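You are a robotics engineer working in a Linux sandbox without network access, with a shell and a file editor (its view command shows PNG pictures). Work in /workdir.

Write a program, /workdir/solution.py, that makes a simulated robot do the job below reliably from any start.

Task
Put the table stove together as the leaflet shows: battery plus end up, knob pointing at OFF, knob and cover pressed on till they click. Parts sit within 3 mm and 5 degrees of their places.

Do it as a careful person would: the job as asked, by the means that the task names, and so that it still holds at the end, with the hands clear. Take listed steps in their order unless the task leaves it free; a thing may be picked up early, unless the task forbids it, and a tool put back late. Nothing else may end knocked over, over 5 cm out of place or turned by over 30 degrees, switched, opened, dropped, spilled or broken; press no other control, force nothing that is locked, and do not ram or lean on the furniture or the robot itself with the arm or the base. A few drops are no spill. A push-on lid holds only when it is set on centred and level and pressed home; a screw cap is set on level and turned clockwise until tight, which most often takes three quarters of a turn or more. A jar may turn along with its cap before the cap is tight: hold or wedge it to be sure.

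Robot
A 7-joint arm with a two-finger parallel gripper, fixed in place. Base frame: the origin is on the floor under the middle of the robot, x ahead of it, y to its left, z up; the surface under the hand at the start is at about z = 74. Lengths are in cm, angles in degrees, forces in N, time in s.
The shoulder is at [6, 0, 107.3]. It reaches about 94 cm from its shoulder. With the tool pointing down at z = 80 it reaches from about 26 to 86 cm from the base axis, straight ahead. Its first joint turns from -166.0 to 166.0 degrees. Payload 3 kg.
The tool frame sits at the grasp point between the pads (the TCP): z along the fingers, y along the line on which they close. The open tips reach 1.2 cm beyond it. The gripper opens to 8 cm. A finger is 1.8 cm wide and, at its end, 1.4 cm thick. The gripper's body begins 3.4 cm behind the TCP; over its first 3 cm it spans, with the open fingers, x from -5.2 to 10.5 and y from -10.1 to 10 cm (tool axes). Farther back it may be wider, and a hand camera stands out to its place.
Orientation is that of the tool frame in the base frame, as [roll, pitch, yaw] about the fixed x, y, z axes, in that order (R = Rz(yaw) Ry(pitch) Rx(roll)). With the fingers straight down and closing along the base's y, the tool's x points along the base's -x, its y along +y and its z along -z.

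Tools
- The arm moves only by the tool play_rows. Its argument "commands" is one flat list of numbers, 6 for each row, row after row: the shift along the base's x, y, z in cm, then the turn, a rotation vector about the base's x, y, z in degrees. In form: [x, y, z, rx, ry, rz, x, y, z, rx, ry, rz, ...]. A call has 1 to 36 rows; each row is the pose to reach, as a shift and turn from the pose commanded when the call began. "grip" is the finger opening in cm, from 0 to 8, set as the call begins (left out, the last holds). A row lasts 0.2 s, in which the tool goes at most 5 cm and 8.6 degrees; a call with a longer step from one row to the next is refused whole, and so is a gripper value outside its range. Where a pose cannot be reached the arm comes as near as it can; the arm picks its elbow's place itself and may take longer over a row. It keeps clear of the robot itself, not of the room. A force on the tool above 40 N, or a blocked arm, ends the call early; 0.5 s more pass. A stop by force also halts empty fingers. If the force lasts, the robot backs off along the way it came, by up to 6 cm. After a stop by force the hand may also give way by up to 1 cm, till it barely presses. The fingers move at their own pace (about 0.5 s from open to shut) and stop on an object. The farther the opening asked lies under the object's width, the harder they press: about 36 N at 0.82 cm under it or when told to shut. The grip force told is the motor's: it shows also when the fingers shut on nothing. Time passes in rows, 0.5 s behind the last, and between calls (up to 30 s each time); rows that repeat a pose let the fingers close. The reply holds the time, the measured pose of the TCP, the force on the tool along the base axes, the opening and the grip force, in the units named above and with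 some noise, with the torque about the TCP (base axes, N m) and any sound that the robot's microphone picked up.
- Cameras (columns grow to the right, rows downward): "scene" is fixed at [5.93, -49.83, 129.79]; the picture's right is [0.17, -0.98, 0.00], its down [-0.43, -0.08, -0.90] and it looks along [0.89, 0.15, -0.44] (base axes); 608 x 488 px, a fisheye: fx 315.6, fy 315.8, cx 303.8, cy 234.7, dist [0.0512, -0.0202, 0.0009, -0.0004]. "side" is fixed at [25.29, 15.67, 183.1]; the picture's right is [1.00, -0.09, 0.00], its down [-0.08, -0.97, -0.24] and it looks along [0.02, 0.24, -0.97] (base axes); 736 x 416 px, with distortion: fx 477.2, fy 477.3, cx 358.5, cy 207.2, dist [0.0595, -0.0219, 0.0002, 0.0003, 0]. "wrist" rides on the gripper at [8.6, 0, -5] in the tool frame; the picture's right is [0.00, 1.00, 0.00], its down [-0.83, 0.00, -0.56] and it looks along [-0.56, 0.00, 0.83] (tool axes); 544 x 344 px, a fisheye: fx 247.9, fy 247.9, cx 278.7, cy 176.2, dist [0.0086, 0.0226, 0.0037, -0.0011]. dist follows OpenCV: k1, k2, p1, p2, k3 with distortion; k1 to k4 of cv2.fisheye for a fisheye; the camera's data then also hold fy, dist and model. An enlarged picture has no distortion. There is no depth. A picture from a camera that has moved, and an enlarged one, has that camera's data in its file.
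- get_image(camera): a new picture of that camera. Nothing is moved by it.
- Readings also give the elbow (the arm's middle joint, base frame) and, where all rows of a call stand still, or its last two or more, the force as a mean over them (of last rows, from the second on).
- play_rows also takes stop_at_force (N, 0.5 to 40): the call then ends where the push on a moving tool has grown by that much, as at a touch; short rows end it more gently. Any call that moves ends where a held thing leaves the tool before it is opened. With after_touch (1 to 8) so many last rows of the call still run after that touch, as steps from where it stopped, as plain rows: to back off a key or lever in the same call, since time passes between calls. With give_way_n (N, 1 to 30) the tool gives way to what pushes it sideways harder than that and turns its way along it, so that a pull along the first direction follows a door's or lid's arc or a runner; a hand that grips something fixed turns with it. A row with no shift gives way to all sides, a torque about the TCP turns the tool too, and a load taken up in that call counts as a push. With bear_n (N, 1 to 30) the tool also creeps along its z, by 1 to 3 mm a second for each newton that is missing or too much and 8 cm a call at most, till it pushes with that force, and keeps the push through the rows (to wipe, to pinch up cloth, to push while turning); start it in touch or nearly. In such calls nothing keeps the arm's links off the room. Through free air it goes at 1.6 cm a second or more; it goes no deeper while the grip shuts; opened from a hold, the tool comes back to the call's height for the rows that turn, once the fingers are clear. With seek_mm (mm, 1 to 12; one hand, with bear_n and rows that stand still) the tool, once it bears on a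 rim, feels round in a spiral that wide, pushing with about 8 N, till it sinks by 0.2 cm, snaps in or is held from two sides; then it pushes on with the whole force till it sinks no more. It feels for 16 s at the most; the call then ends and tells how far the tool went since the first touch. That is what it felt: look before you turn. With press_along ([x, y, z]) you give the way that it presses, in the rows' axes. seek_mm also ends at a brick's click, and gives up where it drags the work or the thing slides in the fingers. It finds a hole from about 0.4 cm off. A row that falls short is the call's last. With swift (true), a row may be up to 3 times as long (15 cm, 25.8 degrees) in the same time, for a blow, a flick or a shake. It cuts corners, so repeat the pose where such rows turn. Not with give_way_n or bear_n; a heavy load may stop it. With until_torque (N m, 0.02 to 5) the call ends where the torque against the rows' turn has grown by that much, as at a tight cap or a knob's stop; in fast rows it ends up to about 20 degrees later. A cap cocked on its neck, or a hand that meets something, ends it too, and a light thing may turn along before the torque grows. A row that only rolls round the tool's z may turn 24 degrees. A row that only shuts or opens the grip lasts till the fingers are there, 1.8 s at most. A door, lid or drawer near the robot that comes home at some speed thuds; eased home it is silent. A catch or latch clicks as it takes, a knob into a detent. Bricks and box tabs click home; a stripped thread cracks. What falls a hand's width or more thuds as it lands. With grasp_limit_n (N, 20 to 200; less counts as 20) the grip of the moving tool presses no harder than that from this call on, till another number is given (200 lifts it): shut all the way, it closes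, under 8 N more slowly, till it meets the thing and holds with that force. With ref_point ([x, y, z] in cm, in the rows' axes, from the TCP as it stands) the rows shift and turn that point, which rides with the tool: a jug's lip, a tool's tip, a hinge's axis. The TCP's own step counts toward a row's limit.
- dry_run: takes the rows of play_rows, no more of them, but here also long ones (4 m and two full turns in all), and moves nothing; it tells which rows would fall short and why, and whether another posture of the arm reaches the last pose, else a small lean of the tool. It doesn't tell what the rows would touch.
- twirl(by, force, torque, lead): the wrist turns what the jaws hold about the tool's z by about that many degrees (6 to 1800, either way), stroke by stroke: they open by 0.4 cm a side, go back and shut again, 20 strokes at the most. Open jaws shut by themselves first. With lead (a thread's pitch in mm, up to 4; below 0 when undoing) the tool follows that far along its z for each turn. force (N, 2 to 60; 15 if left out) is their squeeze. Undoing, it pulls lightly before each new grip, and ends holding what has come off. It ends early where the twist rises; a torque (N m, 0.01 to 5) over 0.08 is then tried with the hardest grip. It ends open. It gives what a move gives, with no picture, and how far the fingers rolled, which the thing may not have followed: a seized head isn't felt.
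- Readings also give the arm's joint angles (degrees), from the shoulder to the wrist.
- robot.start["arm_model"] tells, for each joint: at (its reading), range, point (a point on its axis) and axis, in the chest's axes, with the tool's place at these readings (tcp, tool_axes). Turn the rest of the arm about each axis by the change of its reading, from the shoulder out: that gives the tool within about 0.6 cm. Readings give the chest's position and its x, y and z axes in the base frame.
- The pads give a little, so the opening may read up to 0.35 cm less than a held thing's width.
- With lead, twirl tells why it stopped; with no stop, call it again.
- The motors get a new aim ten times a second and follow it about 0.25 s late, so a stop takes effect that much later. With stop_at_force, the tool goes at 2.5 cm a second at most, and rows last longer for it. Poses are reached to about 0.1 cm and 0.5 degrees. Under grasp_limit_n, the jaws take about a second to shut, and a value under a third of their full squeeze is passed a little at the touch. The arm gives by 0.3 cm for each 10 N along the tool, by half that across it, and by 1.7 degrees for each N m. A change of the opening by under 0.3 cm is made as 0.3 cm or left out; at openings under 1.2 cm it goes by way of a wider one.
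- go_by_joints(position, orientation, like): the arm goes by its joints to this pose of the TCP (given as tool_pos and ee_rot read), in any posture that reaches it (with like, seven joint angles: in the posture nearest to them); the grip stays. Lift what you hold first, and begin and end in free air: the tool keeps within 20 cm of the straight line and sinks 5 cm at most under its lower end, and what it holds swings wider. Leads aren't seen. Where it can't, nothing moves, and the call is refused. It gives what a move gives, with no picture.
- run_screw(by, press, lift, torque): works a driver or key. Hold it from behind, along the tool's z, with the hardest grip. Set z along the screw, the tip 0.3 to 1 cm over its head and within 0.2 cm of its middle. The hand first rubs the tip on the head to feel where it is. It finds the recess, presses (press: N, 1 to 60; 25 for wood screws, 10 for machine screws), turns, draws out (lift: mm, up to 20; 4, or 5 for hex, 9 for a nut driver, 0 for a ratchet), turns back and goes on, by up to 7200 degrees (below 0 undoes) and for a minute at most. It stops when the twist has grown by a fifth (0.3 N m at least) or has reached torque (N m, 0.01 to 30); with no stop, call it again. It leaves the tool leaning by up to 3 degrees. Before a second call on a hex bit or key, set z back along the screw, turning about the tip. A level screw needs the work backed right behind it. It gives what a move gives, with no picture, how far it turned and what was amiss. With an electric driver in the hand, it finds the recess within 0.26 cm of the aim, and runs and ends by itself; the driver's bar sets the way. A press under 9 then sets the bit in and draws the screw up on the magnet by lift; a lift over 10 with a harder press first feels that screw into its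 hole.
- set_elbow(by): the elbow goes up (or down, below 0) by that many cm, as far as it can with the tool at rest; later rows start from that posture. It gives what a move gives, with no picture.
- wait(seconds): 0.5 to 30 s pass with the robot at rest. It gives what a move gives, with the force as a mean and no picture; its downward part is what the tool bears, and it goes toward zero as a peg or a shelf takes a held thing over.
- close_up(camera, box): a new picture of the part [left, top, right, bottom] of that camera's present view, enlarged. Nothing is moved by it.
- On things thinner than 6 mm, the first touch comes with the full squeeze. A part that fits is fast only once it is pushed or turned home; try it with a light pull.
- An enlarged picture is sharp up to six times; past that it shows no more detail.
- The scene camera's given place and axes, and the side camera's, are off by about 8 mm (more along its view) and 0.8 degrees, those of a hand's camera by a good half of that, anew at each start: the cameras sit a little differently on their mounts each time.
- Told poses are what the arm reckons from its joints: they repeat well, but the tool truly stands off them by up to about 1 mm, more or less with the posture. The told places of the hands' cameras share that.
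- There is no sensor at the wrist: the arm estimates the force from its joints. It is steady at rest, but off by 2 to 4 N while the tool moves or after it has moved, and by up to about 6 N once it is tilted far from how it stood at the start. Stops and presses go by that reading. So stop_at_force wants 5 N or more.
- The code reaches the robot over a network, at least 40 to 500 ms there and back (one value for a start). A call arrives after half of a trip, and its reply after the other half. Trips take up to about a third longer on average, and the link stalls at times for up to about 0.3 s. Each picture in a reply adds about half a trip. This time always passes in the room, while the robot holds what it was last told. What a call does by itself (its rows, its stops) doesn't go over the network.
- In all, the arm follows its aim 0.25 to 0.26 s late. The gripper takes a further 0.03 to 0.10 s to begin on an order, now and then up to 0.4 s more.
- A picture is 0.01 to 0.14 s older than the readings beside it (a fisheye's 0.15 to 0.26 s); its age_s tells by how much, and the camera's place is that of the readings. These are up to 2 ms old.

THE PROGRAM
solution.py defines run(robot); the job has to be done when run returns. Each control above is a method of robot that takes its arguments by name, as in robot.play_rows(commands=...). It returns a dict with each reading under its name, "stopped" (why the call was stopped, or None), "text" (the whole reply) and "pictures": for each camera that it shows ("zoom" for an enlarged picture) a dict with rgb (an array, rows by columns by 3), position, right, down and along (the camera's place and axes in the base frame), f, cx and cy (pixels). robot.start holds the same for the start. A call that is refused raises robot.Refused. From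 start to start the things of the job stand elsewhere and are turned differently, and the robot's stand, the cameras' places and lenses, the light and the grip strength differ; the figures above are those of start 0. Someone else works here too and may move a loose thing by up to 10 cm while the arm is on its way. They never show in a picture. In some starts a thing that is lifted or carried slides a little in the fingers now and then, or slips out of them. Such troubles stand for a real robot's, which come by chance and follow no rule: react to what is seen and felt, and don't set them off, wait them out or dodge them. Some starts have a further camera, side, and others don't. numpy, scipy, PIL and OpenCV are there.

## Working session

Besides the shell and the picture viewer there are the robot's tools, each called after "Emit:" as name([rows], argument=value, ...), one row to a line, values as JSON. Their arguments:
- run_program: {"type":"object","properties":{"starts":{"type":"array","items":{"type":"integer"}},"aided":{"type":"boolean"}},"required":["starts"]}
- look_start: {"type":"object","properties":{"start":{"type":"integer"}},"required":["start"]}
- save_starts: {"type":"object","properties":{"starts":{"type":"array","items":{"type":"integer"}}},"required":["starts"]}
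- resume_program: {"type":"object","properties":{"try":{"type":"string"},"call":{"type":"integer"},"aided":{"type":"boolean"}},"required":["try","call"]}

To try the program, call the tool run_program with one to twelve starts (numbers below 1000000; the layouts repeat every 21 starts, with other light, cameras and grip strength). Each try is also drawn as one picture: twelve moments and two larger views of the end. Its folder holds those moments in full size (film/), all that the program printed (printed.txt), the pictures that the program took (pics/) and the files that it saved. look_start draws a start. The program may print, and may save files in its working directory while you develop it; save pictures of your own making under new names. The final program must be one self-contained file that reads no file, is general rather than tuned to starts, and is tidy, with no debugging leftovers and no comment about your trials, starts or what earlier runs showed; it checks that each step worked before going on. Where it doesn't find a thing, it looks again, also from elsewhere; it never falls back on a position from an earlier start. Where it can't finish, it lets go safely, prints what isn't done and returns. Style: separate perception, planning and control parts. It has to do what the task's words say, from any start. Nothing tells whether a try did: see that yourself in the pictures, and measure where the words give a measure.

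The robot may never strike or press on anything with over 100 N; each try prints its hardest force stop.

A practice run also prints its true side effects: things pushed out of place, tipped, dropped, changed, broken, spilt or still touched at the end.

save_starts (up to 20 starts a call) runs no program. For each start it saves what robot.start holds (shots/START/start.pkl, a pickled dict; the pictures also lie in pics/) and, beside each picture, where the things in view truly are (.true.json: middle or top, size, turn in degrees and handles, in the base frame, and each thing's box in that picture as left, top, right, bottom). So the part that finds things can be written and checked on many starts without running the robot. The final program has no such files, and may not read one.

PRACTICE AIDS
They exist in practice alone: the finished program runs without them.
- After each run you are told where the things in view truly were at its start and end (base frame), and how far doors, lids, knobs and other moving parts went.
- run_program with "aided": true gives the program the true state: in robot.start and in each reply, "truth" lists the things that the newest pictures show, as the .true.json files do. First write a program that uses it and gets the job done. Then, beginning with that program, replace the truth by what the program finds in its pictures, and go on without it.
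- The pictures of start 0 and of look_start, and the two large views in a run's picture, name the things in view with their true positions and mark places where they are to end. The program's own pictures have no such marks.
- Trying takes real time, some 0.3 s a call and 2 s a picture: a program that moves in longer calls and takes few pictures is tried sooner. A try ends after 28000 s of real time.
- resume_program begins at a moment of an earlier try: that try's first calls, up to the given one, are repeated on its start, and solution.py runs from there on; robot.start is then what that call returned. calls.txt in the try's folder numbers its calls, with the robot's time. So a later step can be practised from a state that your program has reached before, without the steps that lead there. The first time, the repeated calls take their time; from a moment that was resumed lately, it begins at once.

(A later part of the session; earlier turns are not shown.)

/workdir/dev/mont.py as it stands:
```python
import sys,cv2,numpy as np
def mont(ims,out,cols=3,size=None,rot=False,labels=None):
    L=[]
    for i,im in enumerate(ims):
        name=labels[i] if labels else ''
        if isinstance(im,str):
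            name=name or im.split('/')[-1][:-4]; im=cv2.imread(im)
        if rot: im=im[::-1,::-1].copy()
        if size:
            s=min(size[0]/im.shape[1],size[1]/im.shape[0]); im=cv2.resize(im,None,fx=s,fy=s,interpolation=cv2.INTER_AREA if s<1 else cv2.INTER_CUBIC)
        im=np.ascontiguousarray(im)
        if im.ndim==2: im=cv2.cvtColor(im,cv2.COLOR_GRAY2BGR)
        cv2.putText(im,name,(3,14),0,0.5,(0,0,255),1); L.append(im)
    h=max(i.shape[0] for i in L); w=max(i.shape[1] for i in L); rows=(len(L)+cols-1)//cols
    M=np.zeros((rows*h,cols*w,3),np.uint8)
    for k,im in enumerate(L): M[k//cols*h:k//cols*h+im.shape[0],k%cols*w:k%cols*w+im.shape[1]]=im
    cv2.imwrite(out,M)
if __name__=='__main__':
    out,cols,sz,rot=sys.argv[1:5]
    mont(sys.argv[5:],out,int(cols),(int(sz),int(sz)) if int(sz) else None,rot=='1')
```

```bash
cd /workdir/runs; cat > ../dev/tr.sh <<'E'
#!/bin/bash
# tr.sh run from to
awk -v a=$2 -v b=$3 '{if($1==">"||$1=="L"||$1=="F")n=$2} n>=a&&n<=b' /workdir/runs/$1/trace.txt | sed "s/'stop_at_force'/sf/; s/'stopped': //; s/support //; s/  */ /g; s/\[ /[/g; s/ \]/]/g" | cut -c1-${4:-170}
E
chmod +x ../dev/tr.sh; ../dev/tr.sh 022_start0 336 356; echo; ../dev/tr.sh 022_start0 449 526
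```

```text
 L 336 fit_stove stove 0.84 [-0.01 0.02 0.02] [0. -0. -0.] err [-0.02 -0.04 0.02] yaw -52.0 tilt 0 0.1
 L 338 look_in_hand centre cap 0.69 [-0.01 -0.01 0.] [0.1 -0.1 0.] err [0.03 -0.06 0.04] yaw -73.0 tilt 0 0.5
 > 339 t=664 n=5 {sf: 8} [28.33 41.54 87.04] F [-0.2 -0.9 -0.5] w 2.24 36.1 
 > 340 t=666 n=18 {sf: 7} [28.35 41.61 86.22] F [0.1 -0.1 1.4] w 2.24 36.1 {'row 10: FORCE; LINE'}
 > 341 t=677 n=4 {'bear_n': 10, 'seek_mm': 3, 'press_along': [0, 0, -1]} [28.33 41.4 85.48] F [-1.5 -0.7 0.3] w 2.24 35.9 {'row 4: it sank and bears again, or is held fro
 > 342 t=678 n=2 [28.33 41.41 85.48] F [-1.8 -1. 0.5] w 2.24 36.0 
 > 343 t=679 n=4 {'grip': 3.24} [28.33 41.41 85.48] F [-1.3 -0.9 0.1] w 3.28 0.0 
 > 344 t=682 n=11 [28.34 41.43 93.43] F [-0.9 -0.1 -0.3] w 3.28 0.0 
 L 347 fit_stove stove 0.85 [-0.02 -0.02 0.02] [-0. -0. 0.] err [0. -0.03 -0.01] yaw -52.0 tilt 0 0.1
 L 347 look_on_seat centre cap 0.88 [0.02 -0.02 -0.23] [-0.9 -2.5 -0.] err [0.06 -0.02 -0.03] yaw -71.0 tilt 2 2.6
 > 348 t=685 n=5 [28.35 41.43 93.43] F [-0.8 -0.1 -0.3] w 3.28 0.1 
 > 349 t=687 n=4 {'grip': 8} [28.35 41.43 93.43] F [-0.8 -0.1 -0.3] w 8.0 0.0 
 > 350 t=690 n=8 [28.79 42.11 92.5] F [0.1 -0.7 0.2] w 8.0 0.1 
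 > 353 t=696 n=21 [28.85 40.99 92.5] F [0.2 -0.7 0.2] w 8.0 0.1 
 L 355 fit_stove stove 0.71 [0.05 0.02 -0.01] [0. 0. -0.1] err [-0.04 -0.06 0.01] yaw -52.0 tilt 0 0.1
 L 355 find_on_seat centre cap 0.77 [0.06 -0.01 -0.27] [-2.6 -1.6 -0.4] err [0.02 -0.05 0.02] yaw -71.0 tilt 2 3.0
 L 355 find_on_seat centre cap 0.83 [0.01 -0.06 0.03] [1.7 0.5 1.4] err [0.03 -0.06 0.] yaw -71.0 tilt 2 1.3
 G centre cap cost 0.0 w 2.4 open 4.2 roll -20 pitch 1 (0.4s)
 > 356 t=703 n=22 [28.36 41.39 93.63] F [-1. -0.3 -0.3] w 8.0 0.0 

 > 449 t=837 n=22 [46.45 33.42 89.75] F [-0.6 -1. -1.5] w 8.0 0.1 
 > 450 t=840 n=13 [54.83 29.77 89.75] F [-0.5 -0.7 -0.4] w 8.0 0.2 
 > 451 t=841 n=4 {'grip': 8.0} [54.82 29.77 89.75] F [-0.4 -0.7 -0.4] w 8.0 0.1 
 L 455 look_at fin 0.66 [-0.06 0.03 0.01] [0. -0. -1.8] err [0.1 -0.13 -0.01] yaw 45.0 tilt 0 0.0
 > 456 t=849 n=20 {sf: 8} [54.81 29.75 81.74] F [-0.3 -0.7 -0.3] w 8.0 0.2 
 L 458 look_at fin 0.70 [-0. 0.05 -0.] [0. 0. 3.] err [-0.02 -0.09 -0.01] yaw 45.0 tilt 0 0.0
 > 459 t=852 n=4 {'grip': 0} [54.81 29.75 81.74] F [-0.2 -0.5 -0.3] w 6.56 35.9 
 > 460 t=854 n=7 [54.81 29.76 83.51] F [-0.8 -0.9 -1.8] w 6.56 35.6 
 L 462 look_in_hand fin 0.70 [-0.09 0. 0.03] [0. -0.3 -0.2] err [-0.03 -0.01 -0.07] yaw 45.0 tilt 0 0.3
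 > 463 t=867 n=17 {sf: 10} [35.77 40.37 89.32] F [-0.3 -1.3 -0.6] w 6.56 35.5 
 L 466 fit_stove stove 0.81 [-0.04 0.03 0.] [-0. -0. 0.1] err [-0.06 -0.03 0.01] yaw -52.0 tilt 0 0.0
 L 468 look_in_hand fin 0.70 [0.02 0. 0.01] [-0. 0.1 0.2] err [-0. 0.04 -0.07] yaw -6.0 tilt 0 0.3
 > 469 t=872 n=7 {sf: 8} [35.72 40.42 87.78] F [0. -1. -1.4] w 6.56 36.3 
 L 472 fit_stove stove 0.79 [-0.02 0. 0.03] [-0. -0. 0.] err [-0.06 -0.01 -0.02] yaw -52.0 tilt 0 0.0
 L 474 look_in_hand fin 0.63 [0.01 0. -0.01] [0. 0.1 -0.] err [0.05 0.1 0.] yaw -6.0 tilt 0 0.3
 > 475 t=877 n=5 {sf: 8} [35.72 40.42 87.78] F [0.1 -1. -1.3] w 6.56 35.9 
 > 476 t=881 n=21 {sf: 7} [35.73 40.43 85.72] F [0.5 0.6 1.8] w 6.56 36.0 {'row 21: FORCE; LINE'}
 > 477 t=882 n=2 [35.73 40.43 85.72] F [0.6 0.8 1.2] w 6.56 35.7 
 > 478 t=884 n=4 {'grip': 7.56} [35.73 40.43 85.72] F [0.7 0.6 1.2] w 7.52 0.1 
 > 479 t=887 n=11 [35.66 40.38 93.68] F [0.5 0.1 -1.2] w 7.52 0.1 
 L 485 fit_stove stove 0.76 [0.03 0.02 0.02] [-0. -0. -0.1] err [-0.07 -0.03 -0.04] yaw -52.0 tilt 0 0.0
 L 485 look_on_seat fin 0.61 [-0. 0.01 0.28] [-0.2 1. -2.2] err [-0. 0.01 -0.31] yaw -6.0 tilt 0 0.0
 > 486 t=892 n=10 [35.83 39.26 97.06] F [0.6 0. -0.8] w 7.52 0.0 
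 > 491 t=899 n=18 [37.69 39.5 97.03] F [-1. 0.2 0.] w 7.52 0.0 
 L 493 fit_stove stove 0.50 [0.06 -0.01 0.05] [0.1 0. -0.2] err [-0.08 -0.07 -0.08] yaw -52.0 tilt 0 0.0
 L 493 find_on_seat fin 0.47 [0.01 0.01 -0.08] [1.2 -2.5 0.6] err [-0.02 0.02 -0.09] yaw -6.0 tilt 0 0.0
 L 493 find_on_seat fin 0.48 [0.01 0.05 -0.02] [-0.5 0.1 -0.3] err [-0.04 0.02 -0.04] yaw -6.0 tilt 0 0.0
 G fin cost 8.0 w 0.5 open 2.3 roll 63 pitch 2 (0.8s)
 > 494 t=907 n=22 [37.46 39.95 93.27] F [0.6 0. 1.] w 7.52 0.2 
 > 495 t=909 n=7 [37.42 40.06 93.26] F [-1. -0.4 -0.9] w 7.52 0.1 
 > 496 t=911 n=4 {'grip': 2.3} [37.43 40.06 93.26] F [-0.9 -0.4 -0.8] w 2.24 0.3 
 L 500 look_at fin 0.47 [0.19 -0.02 -0.01] [0.1 -0.1 2.7] err [-0.39 0.07 -0.04] yaw -6.0 tilt 0 0.0
 > 501 t=918 n=20 {sf: 8} [37.25 40.33 85.23] F [-0.1 0.2 0.2] w 2.24 0.1 
 L 505 look_at fin 0.47 [-1.22 0.54 0.06] [0.1 -0.1 1.5] err [0.91 0.45 -0.04] yaw -6.0 tilt 0 0.0
 > 506 t=922 n=6 {sf: 8} [38.52 40.68 85.23] F [-0.2 -1.3 0.2] w 2.24 0.1 
 > 507 t=924 n=4 {'grip': 0} [38.54 40.3 85.22] F [-2.1 -10.6 2.9] w 0.52 35.9 
 > 508 t=926 n=7 [38.47 40.33 86.47] F [-2.1 -7. -9.4] w 0.52 36.4 
Trying again: the arm did not get through (it fell short).
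 > 509 t=928 n=7 [38.58 40.62 91.05] F [0. 0.1 -1.2] w 0.48 35.9 
 L 511 look_in_hand fin 0.64 [0.06 -0.65 0.43] [5.5 -0.3 2.4] err [0.79 -0.48 -0.48] yaw -11.0 tilt 2 0.0
 > 512 t=932 n=6 {sf: 10} [38.61 41.25 89.62] F [0.5 0. -2.1] w 0.48 36.0 
Trying again: the arm did not get through (it fell short).
 > 513 t=934 n=7 [38.59 40.8 93.52] F [-0.3 0.3 -0.9] w 0.48 35.8 
 L 517 look_in_hand fin 0.74 [0.03 -0.14 -0.06] [1.1 0. 0.1] err [0.67 -0.4 -0.5] yaw -5.0 tilt 6 0.0
 > 518 t=938 n=6 {sf: 10} [38.58 40.81 93.32] F [-0.9 -0.7 -1.2] w 0.48 36.1 
 L 521 fit_stove stove 0.44 [0.04 -0.08 0.09] [-0. -0. 0.2] err [-0.07 -0.24 -0.18] yaw -52.0 tilt 0 0.0
 L 523 look_in_hand fin 0.75 [-0.01 -0. 0.05] [-0. 0.1 0.] err [0.76 -0.43 -0.53] yaw -4.0 tilt 6 0.0
 > 524 t=945 n=17 {sf: 8} [39.27 41.07 87.55] F [-1.5 -0.9 -0.9] w 0.48 36.1 
```

```bash
cd /workdir/runs; python ../dev/mont.py ../tmp/a.png 4 450 0 022_start0/ov/{455_0,458_0,485_0,493_0}.jpg 022_start1/ov/413_*.jpg 022_start19/ov/414_*.jpg
```

```text
(no output)
```

View /workdir/tmp/a.png

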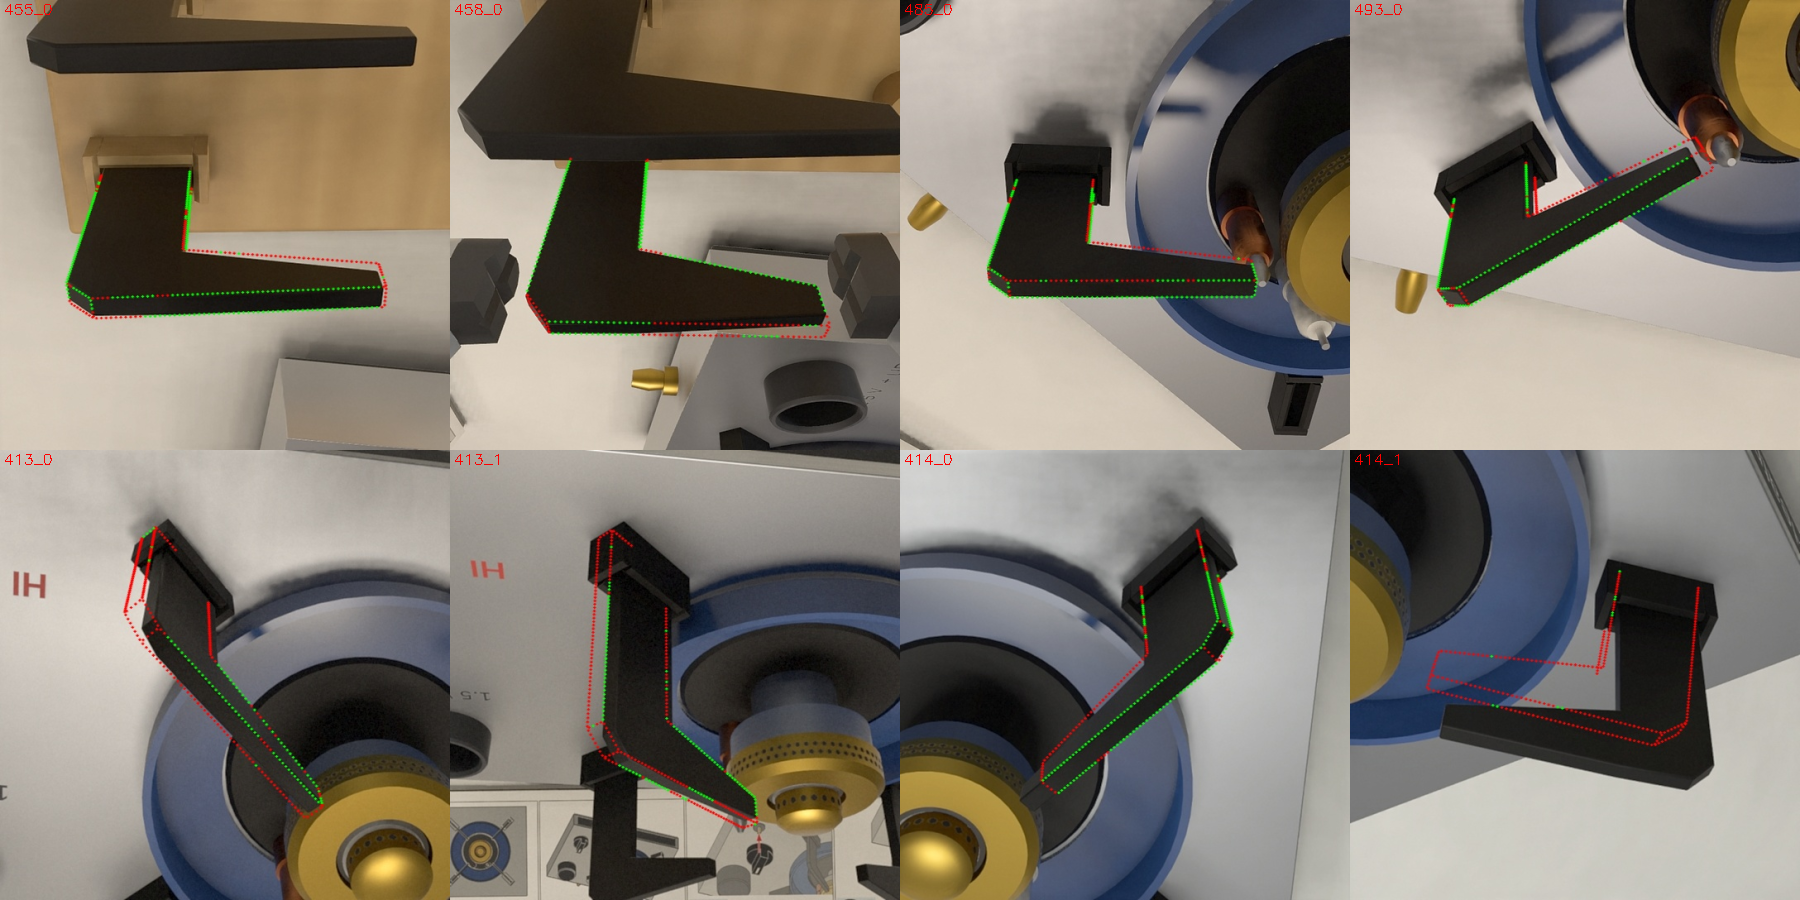

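```bash
cd /workdir; ls; ls dev dev/src; wc -l dev/src/*; cat dev/src/10*.py dev/src/20*.py
```

```text
dev
pics
runs
shots
solution.py
start0
tmp
dev:
__pycache__
all.sh
build.sh
data.py
dims.py
ed.py
fit_parts.py
fit_parts2.py
fit_stove.py
fitlib.py
mont.py
sm.sh
src
t.py
t2.py
t_cal.py
t_col.py
t_hand.py
t_hunt.py
t_leaf.py
t_pad.py
t_plan.py
t_tab.py
tr.sh
truth.py
util.py
x_collect.py
x_debug.py
x_exp.py
xlib.py

dev/src:
00_head.py
10_geometry.py
20_models.py
30_vision.py
40_search.py
45_camera.py
50_kinematics.py
55_steps.py
60_planner.py
70_arm.py
80_scout.py
90_job.py
   17 dev/src/00_head.py
  269 dev/src/10_geometry.py
  142 dev/src/20_models.py
  170 dev/src/30_vision.py
  393 dev/src/40_search.py
   95 dev/src/45_camera.py
   73 dev/src/50_kinematics.py
  131 dev/src/55_steps.py
  252 dev/src/60_planner.py
  103 dev/src/70_arm.py
  249 dev/src/80_scout.py
  201 dev/src/90_job.py
 2095 total
# ======================================================================================
# Geometry: frames (4 x 4 matrices) and solids
# ======================================================================================

X, Y, Z = np.eye(3)


def frame(place=(0, 0, 0), turn=(0, 0, 0)):
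    """A frame from its origin and a rotation vector in degrees."""
    pose = np.eye(4)
    pose[:3, :3] = cv2.Rodrigues(np.radians(np.asarray(turn, float)))[0]
    pose[:3, 3] = place
    return pose


def inverse(pose):
    back = np.eye(4)
    back[:3, :3] = pose[:3, :3].T
    back[:3, 3] = -pose[:3, :3].T @ pose[:3, 3]
    return back


def apply(pose, points):
    return np.asarray(points, float) @ pose[:3, :3].T + pose[:3, 3]


def shifted(pose, shift):
    return frame(shift) @ pose


def turn_between(start, end):
    """The rotation vector in degrees, about the base axes, from one frame to another."""
    return Rotation.from_matrix(end[:3, :3] @ start[:3, :3].T).as_rotvec(degrees=True)


def blend(start, end, share):
    pose = frame(turn=turn_between(start, end) * share) @ start
    pose[:3, 3] = start[:3, 3] + (end[:3, 3] - start[:3, 3]) * share
    return pose


def is_near(pose, other, distance, angle):
    return norm(pose[:3, 3] - other[:3, 3]) < distance and norm(turn_between(pose, other)) < angle


def raised(pose, height):
    return shifted(pose, Z * height)


def unit(vectors):
    return vectors / (norm(vectors, axis=-1, keepdims=True) + 1e-12)


def wrap(angle):
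    return (angle + 180.0) % 360.0 - 180.0


def bearing(vector):
    return np.degrees(np.arctan2(vector[1], vector[0]))


def heading_vector(angle):
    return np.array([np.cos(np.radians(angle)), np.sin(np.radians(angle)), 0.0])


def lean_of(pose):
    """The angle between a frame's z axis and the vertical."""
    return np.degrees(np.arccos(np.clip(pose[2, 2], -1, 1)))


def spaced(start, end, step):
    """Points spread evenly over a segment, leaving out its ends."""
    count = max(1, int(round(norm(end - start) / step)))
    return start + (np.arange(count)[:, None] + 0.5) / count * (end - start)


def lattice(*axes):
    return np.stack(np.meshgrid(*axes, indexing="ij"), -1).reshape(-1, len(axes))


def span(reach, step):
    """Values from -reach to reach that include zero."""
    count = int(np.ceil(reach / step - 1e-9))
    return np.arange(-count, count + 1) * step


def thinned(rows, count):
    return rows[np.linspace(0, len(rows) - 1, count).astype(int)]


def circle(radius, height, step):
    angles = np.linspace(0, 2 * np.pi, max(6, int(2 * np.pi * radius / step)), endpoint=False)
    radial = np.stack([np.cos(angles), np.sin(angles), 0 * angles], 1)
    return radial * radius + Z * height, radial


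class Lathe:
    """A solid of revolution, given by its counter-clockwise (radius, height) outline."""

    def __init__(self, outline, at=(0, 0, 0)):
        self.corners = np.array(outline, float)
        self.at = np.array(at, float)
        self.sides = np.roll(self.corners, -1, 0) - self.corners
        self.normals = unit(self.sides[:, ::-1] * (1, -1))

    def edges(self, eye, step):
        """Points and tangents on the creases and on the silhouette, as seen from eye."""
        eye = eye - self.at
        points, tangents = [], []
        for i, (radius, height) in enumerate(self.corners):
            before, after = self.normals[i - 1], self.normals[i]
            if radius == 0:
                continue
            ring, radial = circle(radius, height, step)
            if before @ after > 0.88:
                sight = np.stack([((eye - ring) * radial).sum(1), eye[2] - ring[:, 2]], 1)
                rim = (sight @ before) * (sight @ after) < 0
                ring, radial = ring[rim], radial[rim]
            points.append(ring)
            tangents.append(radial[:, [1, 0, 2]] * (-1, 1, 0))
            needed = after @ (radius, height - eye[2])
            offered = after[0] * norm(eye[:2])
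            if abs(needed) < abs(offered):
                for sign in (-1, 1):
                    out = heading_vector(bearing(eye) + sign * np.degrees(np.arccos(needed / offered)))
                    start = out * radius + Z * height
                    along = out * self.sides[i, 0] + Z * self.sides[i, 1]
                    points.append(spaced(start, start + along, step))
                    tangents.append(np.tile(unit(along), (len(points[-1]), 1)))
        return np.vstack(points) + self.at, np.vstack(tangents)

    def hides(self, points, eye):
        """Which of the points this solid hides from eye."""
        start, ray = points - self.at, unit(eye - points)
        (x, y, z), (dx, dy, dz) = start.T[:, :, None], ray.T[:, :, None]
        across, up = self.normals.T
        rest = (self.normals * self.corners).sum(1) - up * z
        a = across ** 2 * (dx * dx + dy * dy) - (up * dz) ** 2 + 1e-12
        b = across ** 2 * (x * dx + y * dy) + rest * up * dz
        square = b * b - a * (across ** 2 * (x * x + y * y) - rest ** 2)
        hidden = np.zeros(len(points), bool)
        for sign in (-1, 1):
            way = (sign * np.sqrt(np.maximum(square, 0)) - b) / a
            dr = np.hypot(x + way * dx, y + way * dy) - self.corners[:, 0]
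            dh = z + way * dz - self.corners[:, 1]
            share = (dr * self.sides[:, 0] + dh * self.sides[:, 1]) / (self.sides ** 2).sum(1)
            on_face = (abs(dr * across + dh * up) < 1e-4) & (share >= 0) & (share <= 1)
            hidden |= (on_face & (way > 0.02)).any(1)
        return hidden

    def skin(self, step):
        rings = [self.corners] + [spaced(c, c + s, step) for c, s in zip(self.corners, self.sides)
                                  if norm(s) > step]
        return np.vstack([circle(r, h, step)[0] for r, h in np.vstack(rings) if r > 0]) + self.at


class Wires:
    """Straight lines, each given by its two ends."""

    def __init__(self, ends):
        self.ends = np.array(ends, float)

    def edges(self, eye, step):
        points = [spaced(a, b, step) for a, b in self.ends]
        return np.vstack(points), np.repeat(unit(self.ends[:, 1] - self.ends[:, 0]), [len(p) for p in points], 0)

    def hides(self, points, eye):
        return np.zeros(len(points), bool)

    def skin(self, step):
        return self.edges(None, step)[0]


class Prism(Wires):
    """An (x, z) outline, star-shaped about its first corner, extruded over a range of y."""

    def __init__(self, outline, depth, pose=np.eye(4)):
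        count = len(outline)
        self.corners = apply(pose, [(x, y, z) for y in depth for x, z in outline])
        lines, faces = [], []
        for i in range(count):
            j = (i + 1) % count
            lines += [(i, j), (i + count, j + count), (i, i + count)]
            faces += [(i, j, j + count), (i, j + count, i + count)]
            if 0 < i < count - 1:
                faces += [(0, i, j), (count, i + count, j + count)]
        super().__init__(self.corners[np.array(lines)])
        self.faces = self.corners[np.array(faces)]

    def hides(self, points, eye):
        faces = self.faces - eye
        shares = (points - eye) @ np.linalg.inv(faces[abs(np.linalg.det(faces)) > 1e-9])
        behind = (shares.sum(2) - 1) * norm(points - eye, axis=1) > 0.02
        return (behind & (shares.min(2) >= 0)).any(0)

    def skin(self, step):
        points = [self.corners, self.edges(None, step)[0]]
        for a, b, c in self.faces:
            for start in spaced(a, b, step):
                points.append(spaced(start, start + (c - b) * norm(start - a) / norm(b - a), step))
        return np.vstack(points)


def block(x, y, z, pose=np.eye(4)):
    return Prism([(x[0], z[0]), (x[1], z[0]), (x[1], z[1]), (x[0], z[1])], y, pose)


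class Shape:
    """Some solids in a common frame; those listed as plain hide things but show no edges."""

    def __init__(self, name, colour, solids, plain=()):
        self.name, self.colour = name, colour
        self.solids, self.plain = list(solids), list(plain)

    def hides(self, points, eye):
        hidden = np.zeros(len(points), bool)
        for solid in self.solids + self.plain:
            hidden[~hidden] = solid.hides(points[~hidden], eye)
        return hidden

    def edges(self, eye, step):
        """Points and tangents of the edges that can be seen from eye."""
        points, tangents = (np.vstack(part) for part in zip(*(solid.edges(eye, step) for solid in self.solids)))
        seen = ~self.hides(points, eye)
        return points[seen], tangents[seen]

    @lru_cache(maxsize=None)
    def sketch(self, eye):
        """A few edge points, their tangents and a few points of the face, for a quick search."""
        eye, face = np.array(eye), self.skin(self.reach / 5)
        points, tangents = self.edges(eye, self.reach / 20)
        return thinned(points, 90), thinned(tangents, 90), thinned(face[~self.hides(face, eye)], 23)

    @lru_cache(maxsize=None)
    def skin(self, step):
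        return np.vstack([solid.skin(step) for solid in self.solids + self.plain])

    @cached_property
    def middle(self):
        return (self.skin(2.0).min(0) + self.skin(2.0).max(0)) / 2

    @cached_property
    def reach(self):
        """The radius of a ball about the middle that holds the shape."""
        return norm(self.skin(2.0) - self.middle, axis=1).max()


@dataclass(eq=False)
class Thing:
    """A shape at a pose."""

    shape: Shape
    pose: np.ndarray

    @property
    def middle(self):
        return apply(self.pose, self.shape.middle)

    def skin(self, step):
        return apply(self.pose, self.shape.skin(step))

    def hides(self, points, eye):
        hidden = norm(np.cross(unit(points - eye), self.middle - eye), axis=1) < 1.1 * self.shape.reach
        if hidden.any():
            back = inverse(self.pose)
            hidden[hidden] = self.shape.hides(apply(back, points[hidden]), apply(back, eye))
        return hidden


# ======================================================================================
# The shapes of the things and of the hand
# ======================================================================================

TABLE = 74.0
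PLATE = 5.0
BOARD = 1.0
SPARK_SOCKET, PROBE_SOCKET = (-1.763, 3.315, 0), (1.763, 3.315, 0)
WELL, STEM = (14.72, 5.81, 0), (14.72, -5.81, 0)
SLOTS = [frame(turn=Z * angle) @ frame(X * 9.62, Z * 180) for angle in (45, 135, 225, 315)]
HOLDERS = [frame((-4.815, y, BOARD)) for y in (-7.5, -2.5, 2.5, 7.5)]


def socket(outer, mouth, bore, floor, top, at=(0, 0, 0)):
    return Lathe([(bore, floor), (outer, floor), (outer, top), (mouth, top), (bore, top - mouth + bore)], at)


def slot(height, pose):
    return block((-1.66, 1.66), (-0.7, 0.7), (0, height), pose)


def turned(*outline):
    return [Lathe(outline)]


def leaflet_shape():
    sheet = frame((0, -9.7, 0.4), X * 59)
    columns, rows = np.linspace(-20.1, 20.1, 5), np.linspace(0.8, 27.1, 4)
    lines = [((x, rows[0], 0), (x, rows[-1], 0)) for x in (-21, *columns, 21)]
    lines += [((-20.1, y, 0), (20.1, y, 0)) for y in (0, *rows)]
    easel = Prism([(-9.65, 0), (9.65, 0), (6.1, 26.5), (-9.65, 0.4)], (-21, 21), frame(turn=Z * 90))
    return Shape("leaflet", "white", [Wires(apply(sheet, lines))], [easel])


# The stove's frame lies on its plate under the burner, x towards the knob, y the way of OFF.
BURNER_BASE = Shape("burner base", "black", [
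    Lathe([(0, 0), (4.6, 0), (4.6, 0.15), (4.4, 0.4), (0, 0.4)]),
    socket(1.7, 1.33, 1.14, 0.4, 2.0),
])
STOVE = Shape("stove", "grey", [
    block((-11.5, 18.5), (-11, 11), (-4.2, 0)),
    *BURNER_BASE.solids,
    socket(0.68, 0.475, 0.345, 0.4, 1.8, SPARK_SOCKET),
    socket(0.68, 0.475, 0.345, 0.4, 1.8, PROBE_SOCKET),
    Lathe([(1.72, 0), (2.1, 0), (2.1, 1.28), (2.026, 1.405), (1.856, 1.405), (1.72, 1.21)], WELL),
    Lathe([(0, 0), (0.9, 0), (0.9, 0.19), (0.3, 0.19), (0.3, 1.14), (0.2, 1.295), (0, 1.295)], STEM),
    *(slot(1.58, pose) for pose in SLOTS),
], [block((7.1, 8.5), (11, 13.6), (-3, -1))])
STAND = Shape("parts stand", "wood", [
    block((-7.5, 7.5), (-10, 10), (0, BOARD)),
    socket(0.876, 0.5, 0.36, BOARD, 2.26, (5.23, -6, 0)),
    socket(0.876, 0.5, 0.36, BOARD, 2.26, (5.23, 0, 0)),
    socket(1.1, 0.74, 0.6, BOARD, 1.85, (5.23, 6, 0)),
    *(slot(1.4, pose) for pose in HOLDERS),
])
LEAFLET = leaflet_shape()

IGNITER = Shape("igniter", "white", turned(
    (0, 0), (0.2, 0), (0.3, 0.105), (0.3, 1.41), (0.6, 1.41), (0.6, 3.35), (0.575, 3.44), (0.4, 3.7),
    (0.12, 3.7), (0.12, 4.5), (0, 4.5)))
PROBE = Shape("flame probe", "copper", turned(
    (0, 0), (0.2, 0), (0.3, 0.105), (0.3, 1.41), (0.6, 1.41), (0.6, 3.35), (0.575, 3.44), (0.4, 3.7),
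    (0.3, 3.7), (0.3, 4.38), (0.1, 4.8), (0, 4.8)))
HEAD = Shape("burner head", "grey", turned(
    (0, 0), (0.94, 0), (1.075, 0.125), (1.075, 1.6), (1.8, 1.6), (2.7, 2.095), (2.7, 3.4), (1.4, 3.4),
    (1.4, 4.45), (1.25, 4.6), (0.72, 4.6), (0.596, 4.477), (0.596, 3.4), (0, 3.4)))
PAN = Shape("drip pan", "blue", turned(
    (4.73, 0), (7.0, 0), (7.445, 0.6), (7.445, 2), (7.14, 2), (7.14, 0.6), (7.04, 0.3), (4.69, 0.3)))
RING = Shape("flame ring", "brass", turned((1.46, 0.15), (1.6, 0), (2.9, 0), (2.9, 1.0), (2.6, 1.3), (1.46, 1.3)))
CAP = Shape("centre cap", "brass", turned(
    (0, 0), (0.45, 0), (0.525, 0.08), (0.525, 1.19), (1.2, 1.19), (1.2, 2.07), (0.6, 2.3), (0, 2.35)))
FIN = Shape("support fin", "black", [Prism(
    [(1.2, 5.6), (5.4, 6.5), (5.4, 7.4), (-0.6, 7.4), (-1.2, 6.8), (-1.2, 0), (1.2, 0)], (-0.25, 0.25))])
BATTERY = Shape("battery", "red", turned(
    (0, 0), (1.55, 0), (1.65, 0.1), (1.65, 5.9), (1.55, 6.0), (0.45, 6.0), (0.45, 6.15), (0, 6.15)))
COVER = Shape("battery cover", "black", turned(
    (2.15, 0.15), (2.29, 0), (2.5, 0), (2.5, 2.7), (2.3, 2.9), (0, 2.9), (0, 2.55), (2.15, 2.55)))
KNOB = Shape("knob", "black", [
    Lathe([(0, 0), (2, 0), (2, 1.2), (0, 1.2)]),
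    block((-1.88, 1.88), (-0.47, 0.47), (1.2, 2.78)),
    block((0.4, 1.71), (-0.167, 0.167), (2.78, 2.84)),
])

# By how much each part may be tipped about its x axis when it rests on something flat.
LEANS = {
    IGNITER: (0, 90), PROBE: (0, 90), HEAD: (0, 50.5, 90, 140, 180), PAN: (0,), RING: (0, 90, 180),
    CAP: (0, 59, 90, 159, 180), FIN: (90, -90), BATTERY: (0, 90, 180), COVER: (0, 90, 180),
    KNOB: (0, 90, 135, -135, 180),
}


def is_round(shape):
    return all(isinstance(solid, Lathe) for solid in shape.solids)


def resting(shape, lean):
    """The pose of a tipped shape that lies on the plane z = 0 with its middle over the origin."""
    pose = frame(turn=X * lean) @ frame(-shape.middle)
    return raised(pose, -apply(pose, shape.skin(0.2))[:, 2].min())


@lru_cache(maxsize=64)
def hand_boxes(opening):
    """Boxes round the hand as (x, y, z) ranges in the tool's frame, the two fingertips first."""
    half = opening / 2
    fingers = [((-0.9, 0.9), (half, half + 1.45), (-0.7, 1.2)), ((-1.1, 1.1), (half + 0.3, half + 2.65), (-3.4, -0.7))]
    return np.array([(x, sorted(np.multiply(y, side)), z) for x, y, z in fingers for side in (1, -1)] + [
        ((-2.1, 2.1), (-10.2, 10.2), (-5.0, -3.4)),
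        ((-3.2, 3.2), (-11.5, 11.5), (-15, -5.0)),
        ((-5.3, 0), (-1.7, 1.7), (-9, -4.9)),
        ((7.2, 10.8), (-2.2, 2.2), (-9, -4.6)),
        ((0, 8), (-2.2, 2.2), (-11, -7)),
        ((-5, 5), (-5, 5), (-22, -10.5)),
    ])


@lru_cache(maxsize=64)
def hand_corners(opening):
    return np.array([lattice(*box) for box in hand_boxes(opening)])


@lru_cache(maxsize=64)
def hand_skin(opening):
    return np.vstack([block(*box).skin(1.5) for box in hand_boxes(opening)])


@lru_cache(maxsize=64)
def hand_shape(opening):
    """What the hand hides; the outline of a held part still shows between the pads."""
    return Shape("hand", "grey", [block(*box) for box in hand_boxes(opening + 0.15)[:5]])


def pad_shape(opening):
    """The sharp edges of the finger pads."""
    near, far, upper, lower = 0.88, -0.88, -0.56, 0.985
    lines = np.array([
        ((near, 0, upper), (near, 0.95, upper)), ((near, 0.05, lower), (near, 0.97, lower)),
        ((near, 0.97, upper), (near, 1.0, lower)), ((far, 0.1, upper), (far, 0.85, upper)),
        ((near, 0.87, upper), (far, 0.87, upper))]) + Y * opening / 2
    return Shape("pads", "black", [Wires(lines), Wires(lines * (1, -1, 1))])
```

```bash
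cd /workdir; cat dev/src/30*.py dev/src/45*.py
```

```text
# ======================================================================================
# Perception, part 1: pictures and the fitting of shapes to their edges
# ======================================================================================


def sample(image, pixels):
    """Bilinear look-up at an array of pixel positions."""
    flat = pixels.reshape(-1, 2).astype(np.float32)
    padded = np.pad(flat, ((0, -len(flat) % 1024), (0, 0))).reshape(-1, 1024, 2)
    if not len(flat):
        return np.zeros(pixels.shape[:-1] + image.shape[2:], image.dtype)
    values = cv2.remap(image, padded, None, cv2.INTER_LINEAR)
    return values.reshape(-1, *image.shape[2:])[:len(flat)].reshape(pixels.shape[:-1] + image.shape[2:])


class View:
    """A distortion-free picture with the state of the hand that took it."""

    def __init__(self, picture, tool, opening, mount):
        self.bytes = np.asarray(picture["rgb"], np.uint8)[..., :3]
        self.focal = float(picture["f"])
        self.centre = np.float32([picture["cx"], picture["cy"]]) - 0.5
        self.size = np.array(self.bytes.shape[1::-1])
        self.tool, self.opening = tool, opening
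        self.tints, self.outlines, self.fresh = None, {}, (None, None)
        self.set_mount(mount)

    def set_mount(self, mount):
        self.pose = self.tool @ mount
        self.eye = self.pose[:3, 3]
        self.from_base = inverse(self.pose)

    def flatten(self, points):
        """Pixels of points given in the camera's frame."""
        return points[..., :2] / np.maximum(points[..., 2:], 1e-3) * self.focal + self.centre

    def pixels(self, points):
        return self.flatten(apply(self.from_base, points))

    def within(self, pixels, margin=4):
        return ((pixels >= margin) & (pixels <= self.size - 1 - margin)).all(-1)

    def on_level(self, pixels, height):
        """Where the rays through pixels meet a level plane."""
        flat = (np.asarray(pixels, float) - self.centre) / self.focal
        rays = flat @ self.pose[:3, :2].T + self.pose[:3, 2]
        return self.eye + rays * (height - self.eye[2]) / np.minimum(rays[..., 2:], -1e-3)

    @cached_property
    def rgb(self):
        return cv2.GaussianBlur(self.bytes.astype(np.float32), (0, 0), 0.8)

    @cached_property
    def slopes(self):
        """The colour gradients in linear light, and for each pixel the gradient that counts as faint."""
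        light = cv2.GaussianBlur((self.bytes / np.float32(255) + 0.05) ** 2.4, (0, 0), 0.8)
        across = cv2.Sobel(light, cv2.CV_32F, 1, 0, scale=255 / 8)
        down = cv2.Sobel(light, cv2.CV_32F, 0, 1, scale=255 / 8)
        gain = 2.4 * light.mean(2) ** (1.4 / 2.4)
        grain = np.median((norm(across, axis=2) / gain)[::4, ::4])
        return across, down, np.float32(gain * (0.25 + 1.2 * grain + 0.006 * self.rgb.mean(2)))

    @cached_property
    def directions(self):
        """For each pixel the doubled angle of its edge, as a vector that fades with the edge."""
        across, down, faint = self.slopes
        xx, yy, xy = (across * across).sum(2), (down * down).sum(2), (across * down).sum(2)
        return np.dstack([xx - yy, 2 * xy]) / (xx + yy + (2 * faint) ** 2)[..., None]

    @cached_property
    def hand(self):
        return Thing(hand_shape(round(self.opening, 2)), self.tool)

    def sees(self, points, screens):
        """Which points lie in the picture and are hidden by none of the things in screens."""
        seen = self.within(self.pixels(points))
        for screen in screens:
            seen[seen] = ~screen.hides(points[seen], self.eye)
        return seen

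    def scale(self, point):
        """Pixels for each cm at a point."""
        return self.focal / max(apply(self.from_base, point)[2], 1.0)

    def normals(self, points, tangents):
        """The unit normals, in the picture, of edges through these points."""
        return unit(self.pixels(points + 0.01 * tangents) - self.pixels(points))[:, ::-1] * (1, -1)


def doubled(normals):
    """Vectors with twice the angle, as in View.directions."""
    across, down = normals[..., 0], normals[..., 1]
    return np.stack([across * across - down * down, 2 * across * down], -1)


class Sighting:
    """The edges of a thing that one view should show, and their matches in the picture."""

    def __init__(self, view, thing, screens):
        step = min(5 / view.scale(thing.middle), thing.shape.reach / 12)
        points, tangents = thing.shape.edges(apply(inverse(thing.pose), view.eye), step)
        seen = view.sees(apply(thing.pose, points), screens)
        self.view, self.points, self.tangents = view, points[seen], tangents[seen]
        self.share = seen.sum() / max(len(seen), 1)

    def outline(self, pose):
        """Pixels and unit normals of the edge points."""
        points = apply(pose, self.points)
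        return self.view.pixels(points), self.view.normals(points, self.tangents @ pose[:3, :3].T)

    def match(self, pose, reach):
        """Looks for up to three edges of the picture within reach pixels of each edge point."""
        pixels, self.normals = self.outline(pose)
        steps = np.arange(-reach - 1, reach + 2)
        nx, ny = self.normals.T[:, :, None, None]
        line = pixels[:, None] + self.normals[:, None] * steps[:, None]
        beside = self.normals[:, None, ::-1] * (1.5, -1.5)
        band = np.stack([line - beside, line, line + beside])
        across, down, faint = (sample(image, band).mean(0) for image in self.view.slopes)
        size = norm(across * nx + down * ny, axis=2)
        square = size > 2 * norm(across * ny - down * nx, axis=2)
        strength = (size / np.maximum(faint, 1e-3) * square * self.view.within(line))[:, 1:-1]
        before, here, after = size[:, :-2], size[:, 1:-1], size[:, 2:]
        strength = strength * (here >= before) * (here > after) * (strength > 1)
        offsets = steps[1:-1] + 0.5 * (after - before) / np.maximum(2 * here - before - after, 1e-6)
        best = np.argsort(-strength, axis=1)[:, :3]
        strength = np.take_along_axis(strength, best, 1)
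        self.trust = strength / (strength + 2) * np.minimum(1, 5 * strength / (strength[:, :1] + 1e-6)) ** 2
        offsets = np.take_along_axis(offsets, best, 1) * (strength > 0)
        self.targets = (pixels * self.normals).sum(1, keepdims=True) + offsets

    def places(self, pose):
        """Where the edge points lie along their normals."""
        return (self.view.flatten(apply(self.view.from_base @ pose, self.points)) * self.normals).sum(1)

    def pulls(self, pose, slack):
        """For each edge point the way to its likely match, in pixels, and a weight."""
        gaps = self.targets - self.places(pose)[:, None]
        odds = self.trust * np.exp(-0.5 * (gaps / slack) ** 2)
        total = odds.sum(1)
        return (odds * gaps).sum(1) / (total + 1e-9), total / (total + 0.25)

    def agrees(self, pose, slack=1.2):
        """Which edge points have an edge of the picture right beside them."""
        return ((abs(self.targets - self.places(pose)[:, None]) < slack) & (self.trust > 0.1)).any(1)


def adjust(sightings, poses_of, spread, reaches=(8, 3)):
    """Finds the small numbers, each known to about its spread, that lay the shapes on their edges.

    poses_of(numbers) gives the pose of each sighting's shape. Returns the numbers.
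    """
    spread = np.asarray(spread, float)
    numbers = np.zeros(len(spread))
    for reach in reaches:
        poses = poses_of(numbers)
        for sighting, pose in zip(sightings, poses):
            sighting.match(pose, reach)
        trials = [poses] + [poses_of(numbers + change) for change in np.diag(spread) * 1e-3]
        places = np.array([np.concatenate([s.places(p) for s, p in zip(sightings, t)]) for t in trials])
        effect = (places[1:] - places[0]) * 1e3
        for slack in np.geomspace(reach / 2, reach / 5, 6):
            pulls = [s.pulls(p, slack) for s, p in zip(sightings, poses_of(numbers))]
            gaps, weights = (np.concatenate(part) for part in zip(*pulls))
            weighted = effect * weights / (4 * slack) ** 2
            step = np.linalg.solve(weighted @ effect.T + np.eye(len(spread)), weighted @ gaps - numbers / spread)
            numbers = numbers + step * spread
    return numbers


# ======================================================================================
# Perception, part 3: the hand camera
# ======================================================================================


def told_mount(picture, tool):
    camera = frame(picture["position"])
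    axes = np.array([picture[name] for name in ("right", "down", "along")]).T
    camera[:3, :3] = Rotation.from_matrix(axes).as_matrix()
    return inverse(tool) @ camera


def overlaid(views):
    """The mean of views of the same box: the hand stays sharp in it while the room fades."""
    first = views[0]
    picture = dict(zip(("cx", "cy"), first.centre + 0.5), f=first.focal, rgb=np.mean([v.bytes for v in views], 0))
    return View(picture, first.tool, first.opening, inverse(first.tool) @ first.pose)


def mount_from_pads(view):
    """The camera's place on the hand, changed so that each finger pad shows where it is."""
    mount, points, pixels = inverse(view.tool) @ view.pose, [], []
    poses = np.array([shifted(view.tool, view.pose[:3, :2] @ shift) for shift in lattice(*[span(1.8, 0.05)] * 2)])
    for pad in pad_shape(view.opening).solids:
        sighting = Sighting(view, Thing(Shape("pad", "black", [pad]), view.tool), [])
        points.append(sighting.points.mean(0))
        pixels.append(view.pixels(apply(best_pose(sighting, poses, 0.1), points[-1])))

    def misses(numbers):
        shown = view.flatten(apply(inverse(mount @ frame(numbers[:3], numbers[3:])), points))
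        return np.concatenate([(shown - pixels).ravel(), numbers])

    numbers = least_squares(misses, np.zeros(6)).x
    return mount @ frame(numbers[:3], numbers[3:])


def calibrate(pad_view, views, stove, reaches):
    """Fits the camera's place on the hand to the finger pads and to the stove seen from many sides."""
    mount, pose = inverse(pad_view.tool) @ pad_view.pose, stove.pose
    sightings = sightings_of(views, stove, [])
    _, stops = np.unique([sighting.view.tool[:3, 3] for sighting in sightings], axis=0, return_inverse=True)
    pads = Sighting(pad_view, Thing(pad_shape(pad_view.opening), pad_view.tool), [])

    def solution(numbers):
        return frame(numbers[:3], numbers[3:6]) @ mount, pose @ frame(numbers[6:9], Z * numbers[9])

    def poses_of(numbers):
        new_mount, new_pose = solution(numbers)
        play = [frame(error[:3], error[3:]) for error in numbers[10:].reshape(-1, 6)]
        poses = [sighting.view.pose @ inverse(sighting.view.tool @ play[stop] @ new_mount) @ new_pose
                 for sighting, stop in zip(sightings, stops)]
        return poses + [pad_view.pose @ inverse(new_mount)]

    spread = [0.03] * 3 + [0.8] * 3 + [0.5, 0.5, 0.1, 1] + [0.04] * 6 * (stops.max() + 1)
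    mount, stove.pose = solution(adjust(sightings + [pads], poses_of, spread, reaches))
    for view in [pad_view, *views]:
        view.set_mount(mount)
    return mount


class Camera:
    """Takes enlarged pictures with the hand camera."""

    def __init__(self, robot, arm):
        picture = robot.start["pictures"]["wrist"]
        self.robot, self.arm = robot, arm
        self.focal, self.centre = picture["f"], np.array([picture["cx"], picture["cy"]])
        self.size = np.array(np.shape(picture["rgb"])[1::-1])
        self.mount = told_mount(picture, arm.tool)
        self.whole = self.box(0, -4, 37)

    def box(self, across, down, half):
        """The part of the fisheye's picture round a direction; all three are angles."""
        half = min(np.radians(half) * self.focal, self.size.min() / 2)
        middle = np.clip(self.centre + np.radians([across, down]) * self.focal, half, self.size - half)
        return np.round([*(middle - half), *(middle + half)]).tolist()

    def box_round(self, points, margin):
        inner = apply(inverse(self.arm.tool @ self.mount), np.atleast_2d(points))
        angles = unit(inner[:, :2]) * np.degrees(np.arccos(unit(inner)[:, 2:]))
        room = np.degrees(np.arctan(margin / norm(inner, axis=1).mean()))
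        low, high = np.clip([angles.min(0) - room, angles.max(0) + room], -40, 40)
        return self.box(*(low + high) / 2, np.clip((high - low).max() / 2, 6, 37))

    def take(self, *boxes):
        """Views of the boxes; they are taken again if the arm has crept meanwhile."""
        for _ in range(4):
            tool = self.arm.tool
            pictures = [self.robot.close_up(camera="wrist", box=box)["pictures"]["zoom"] for box in boxes]
            self.arm.wait()
            if is_near(tool, self.arm.tool, 0.03, 0.08):
                break
        return [View(picture, self.arm.tool, self.arm.opening, self.mount) for picture in pictures]
```

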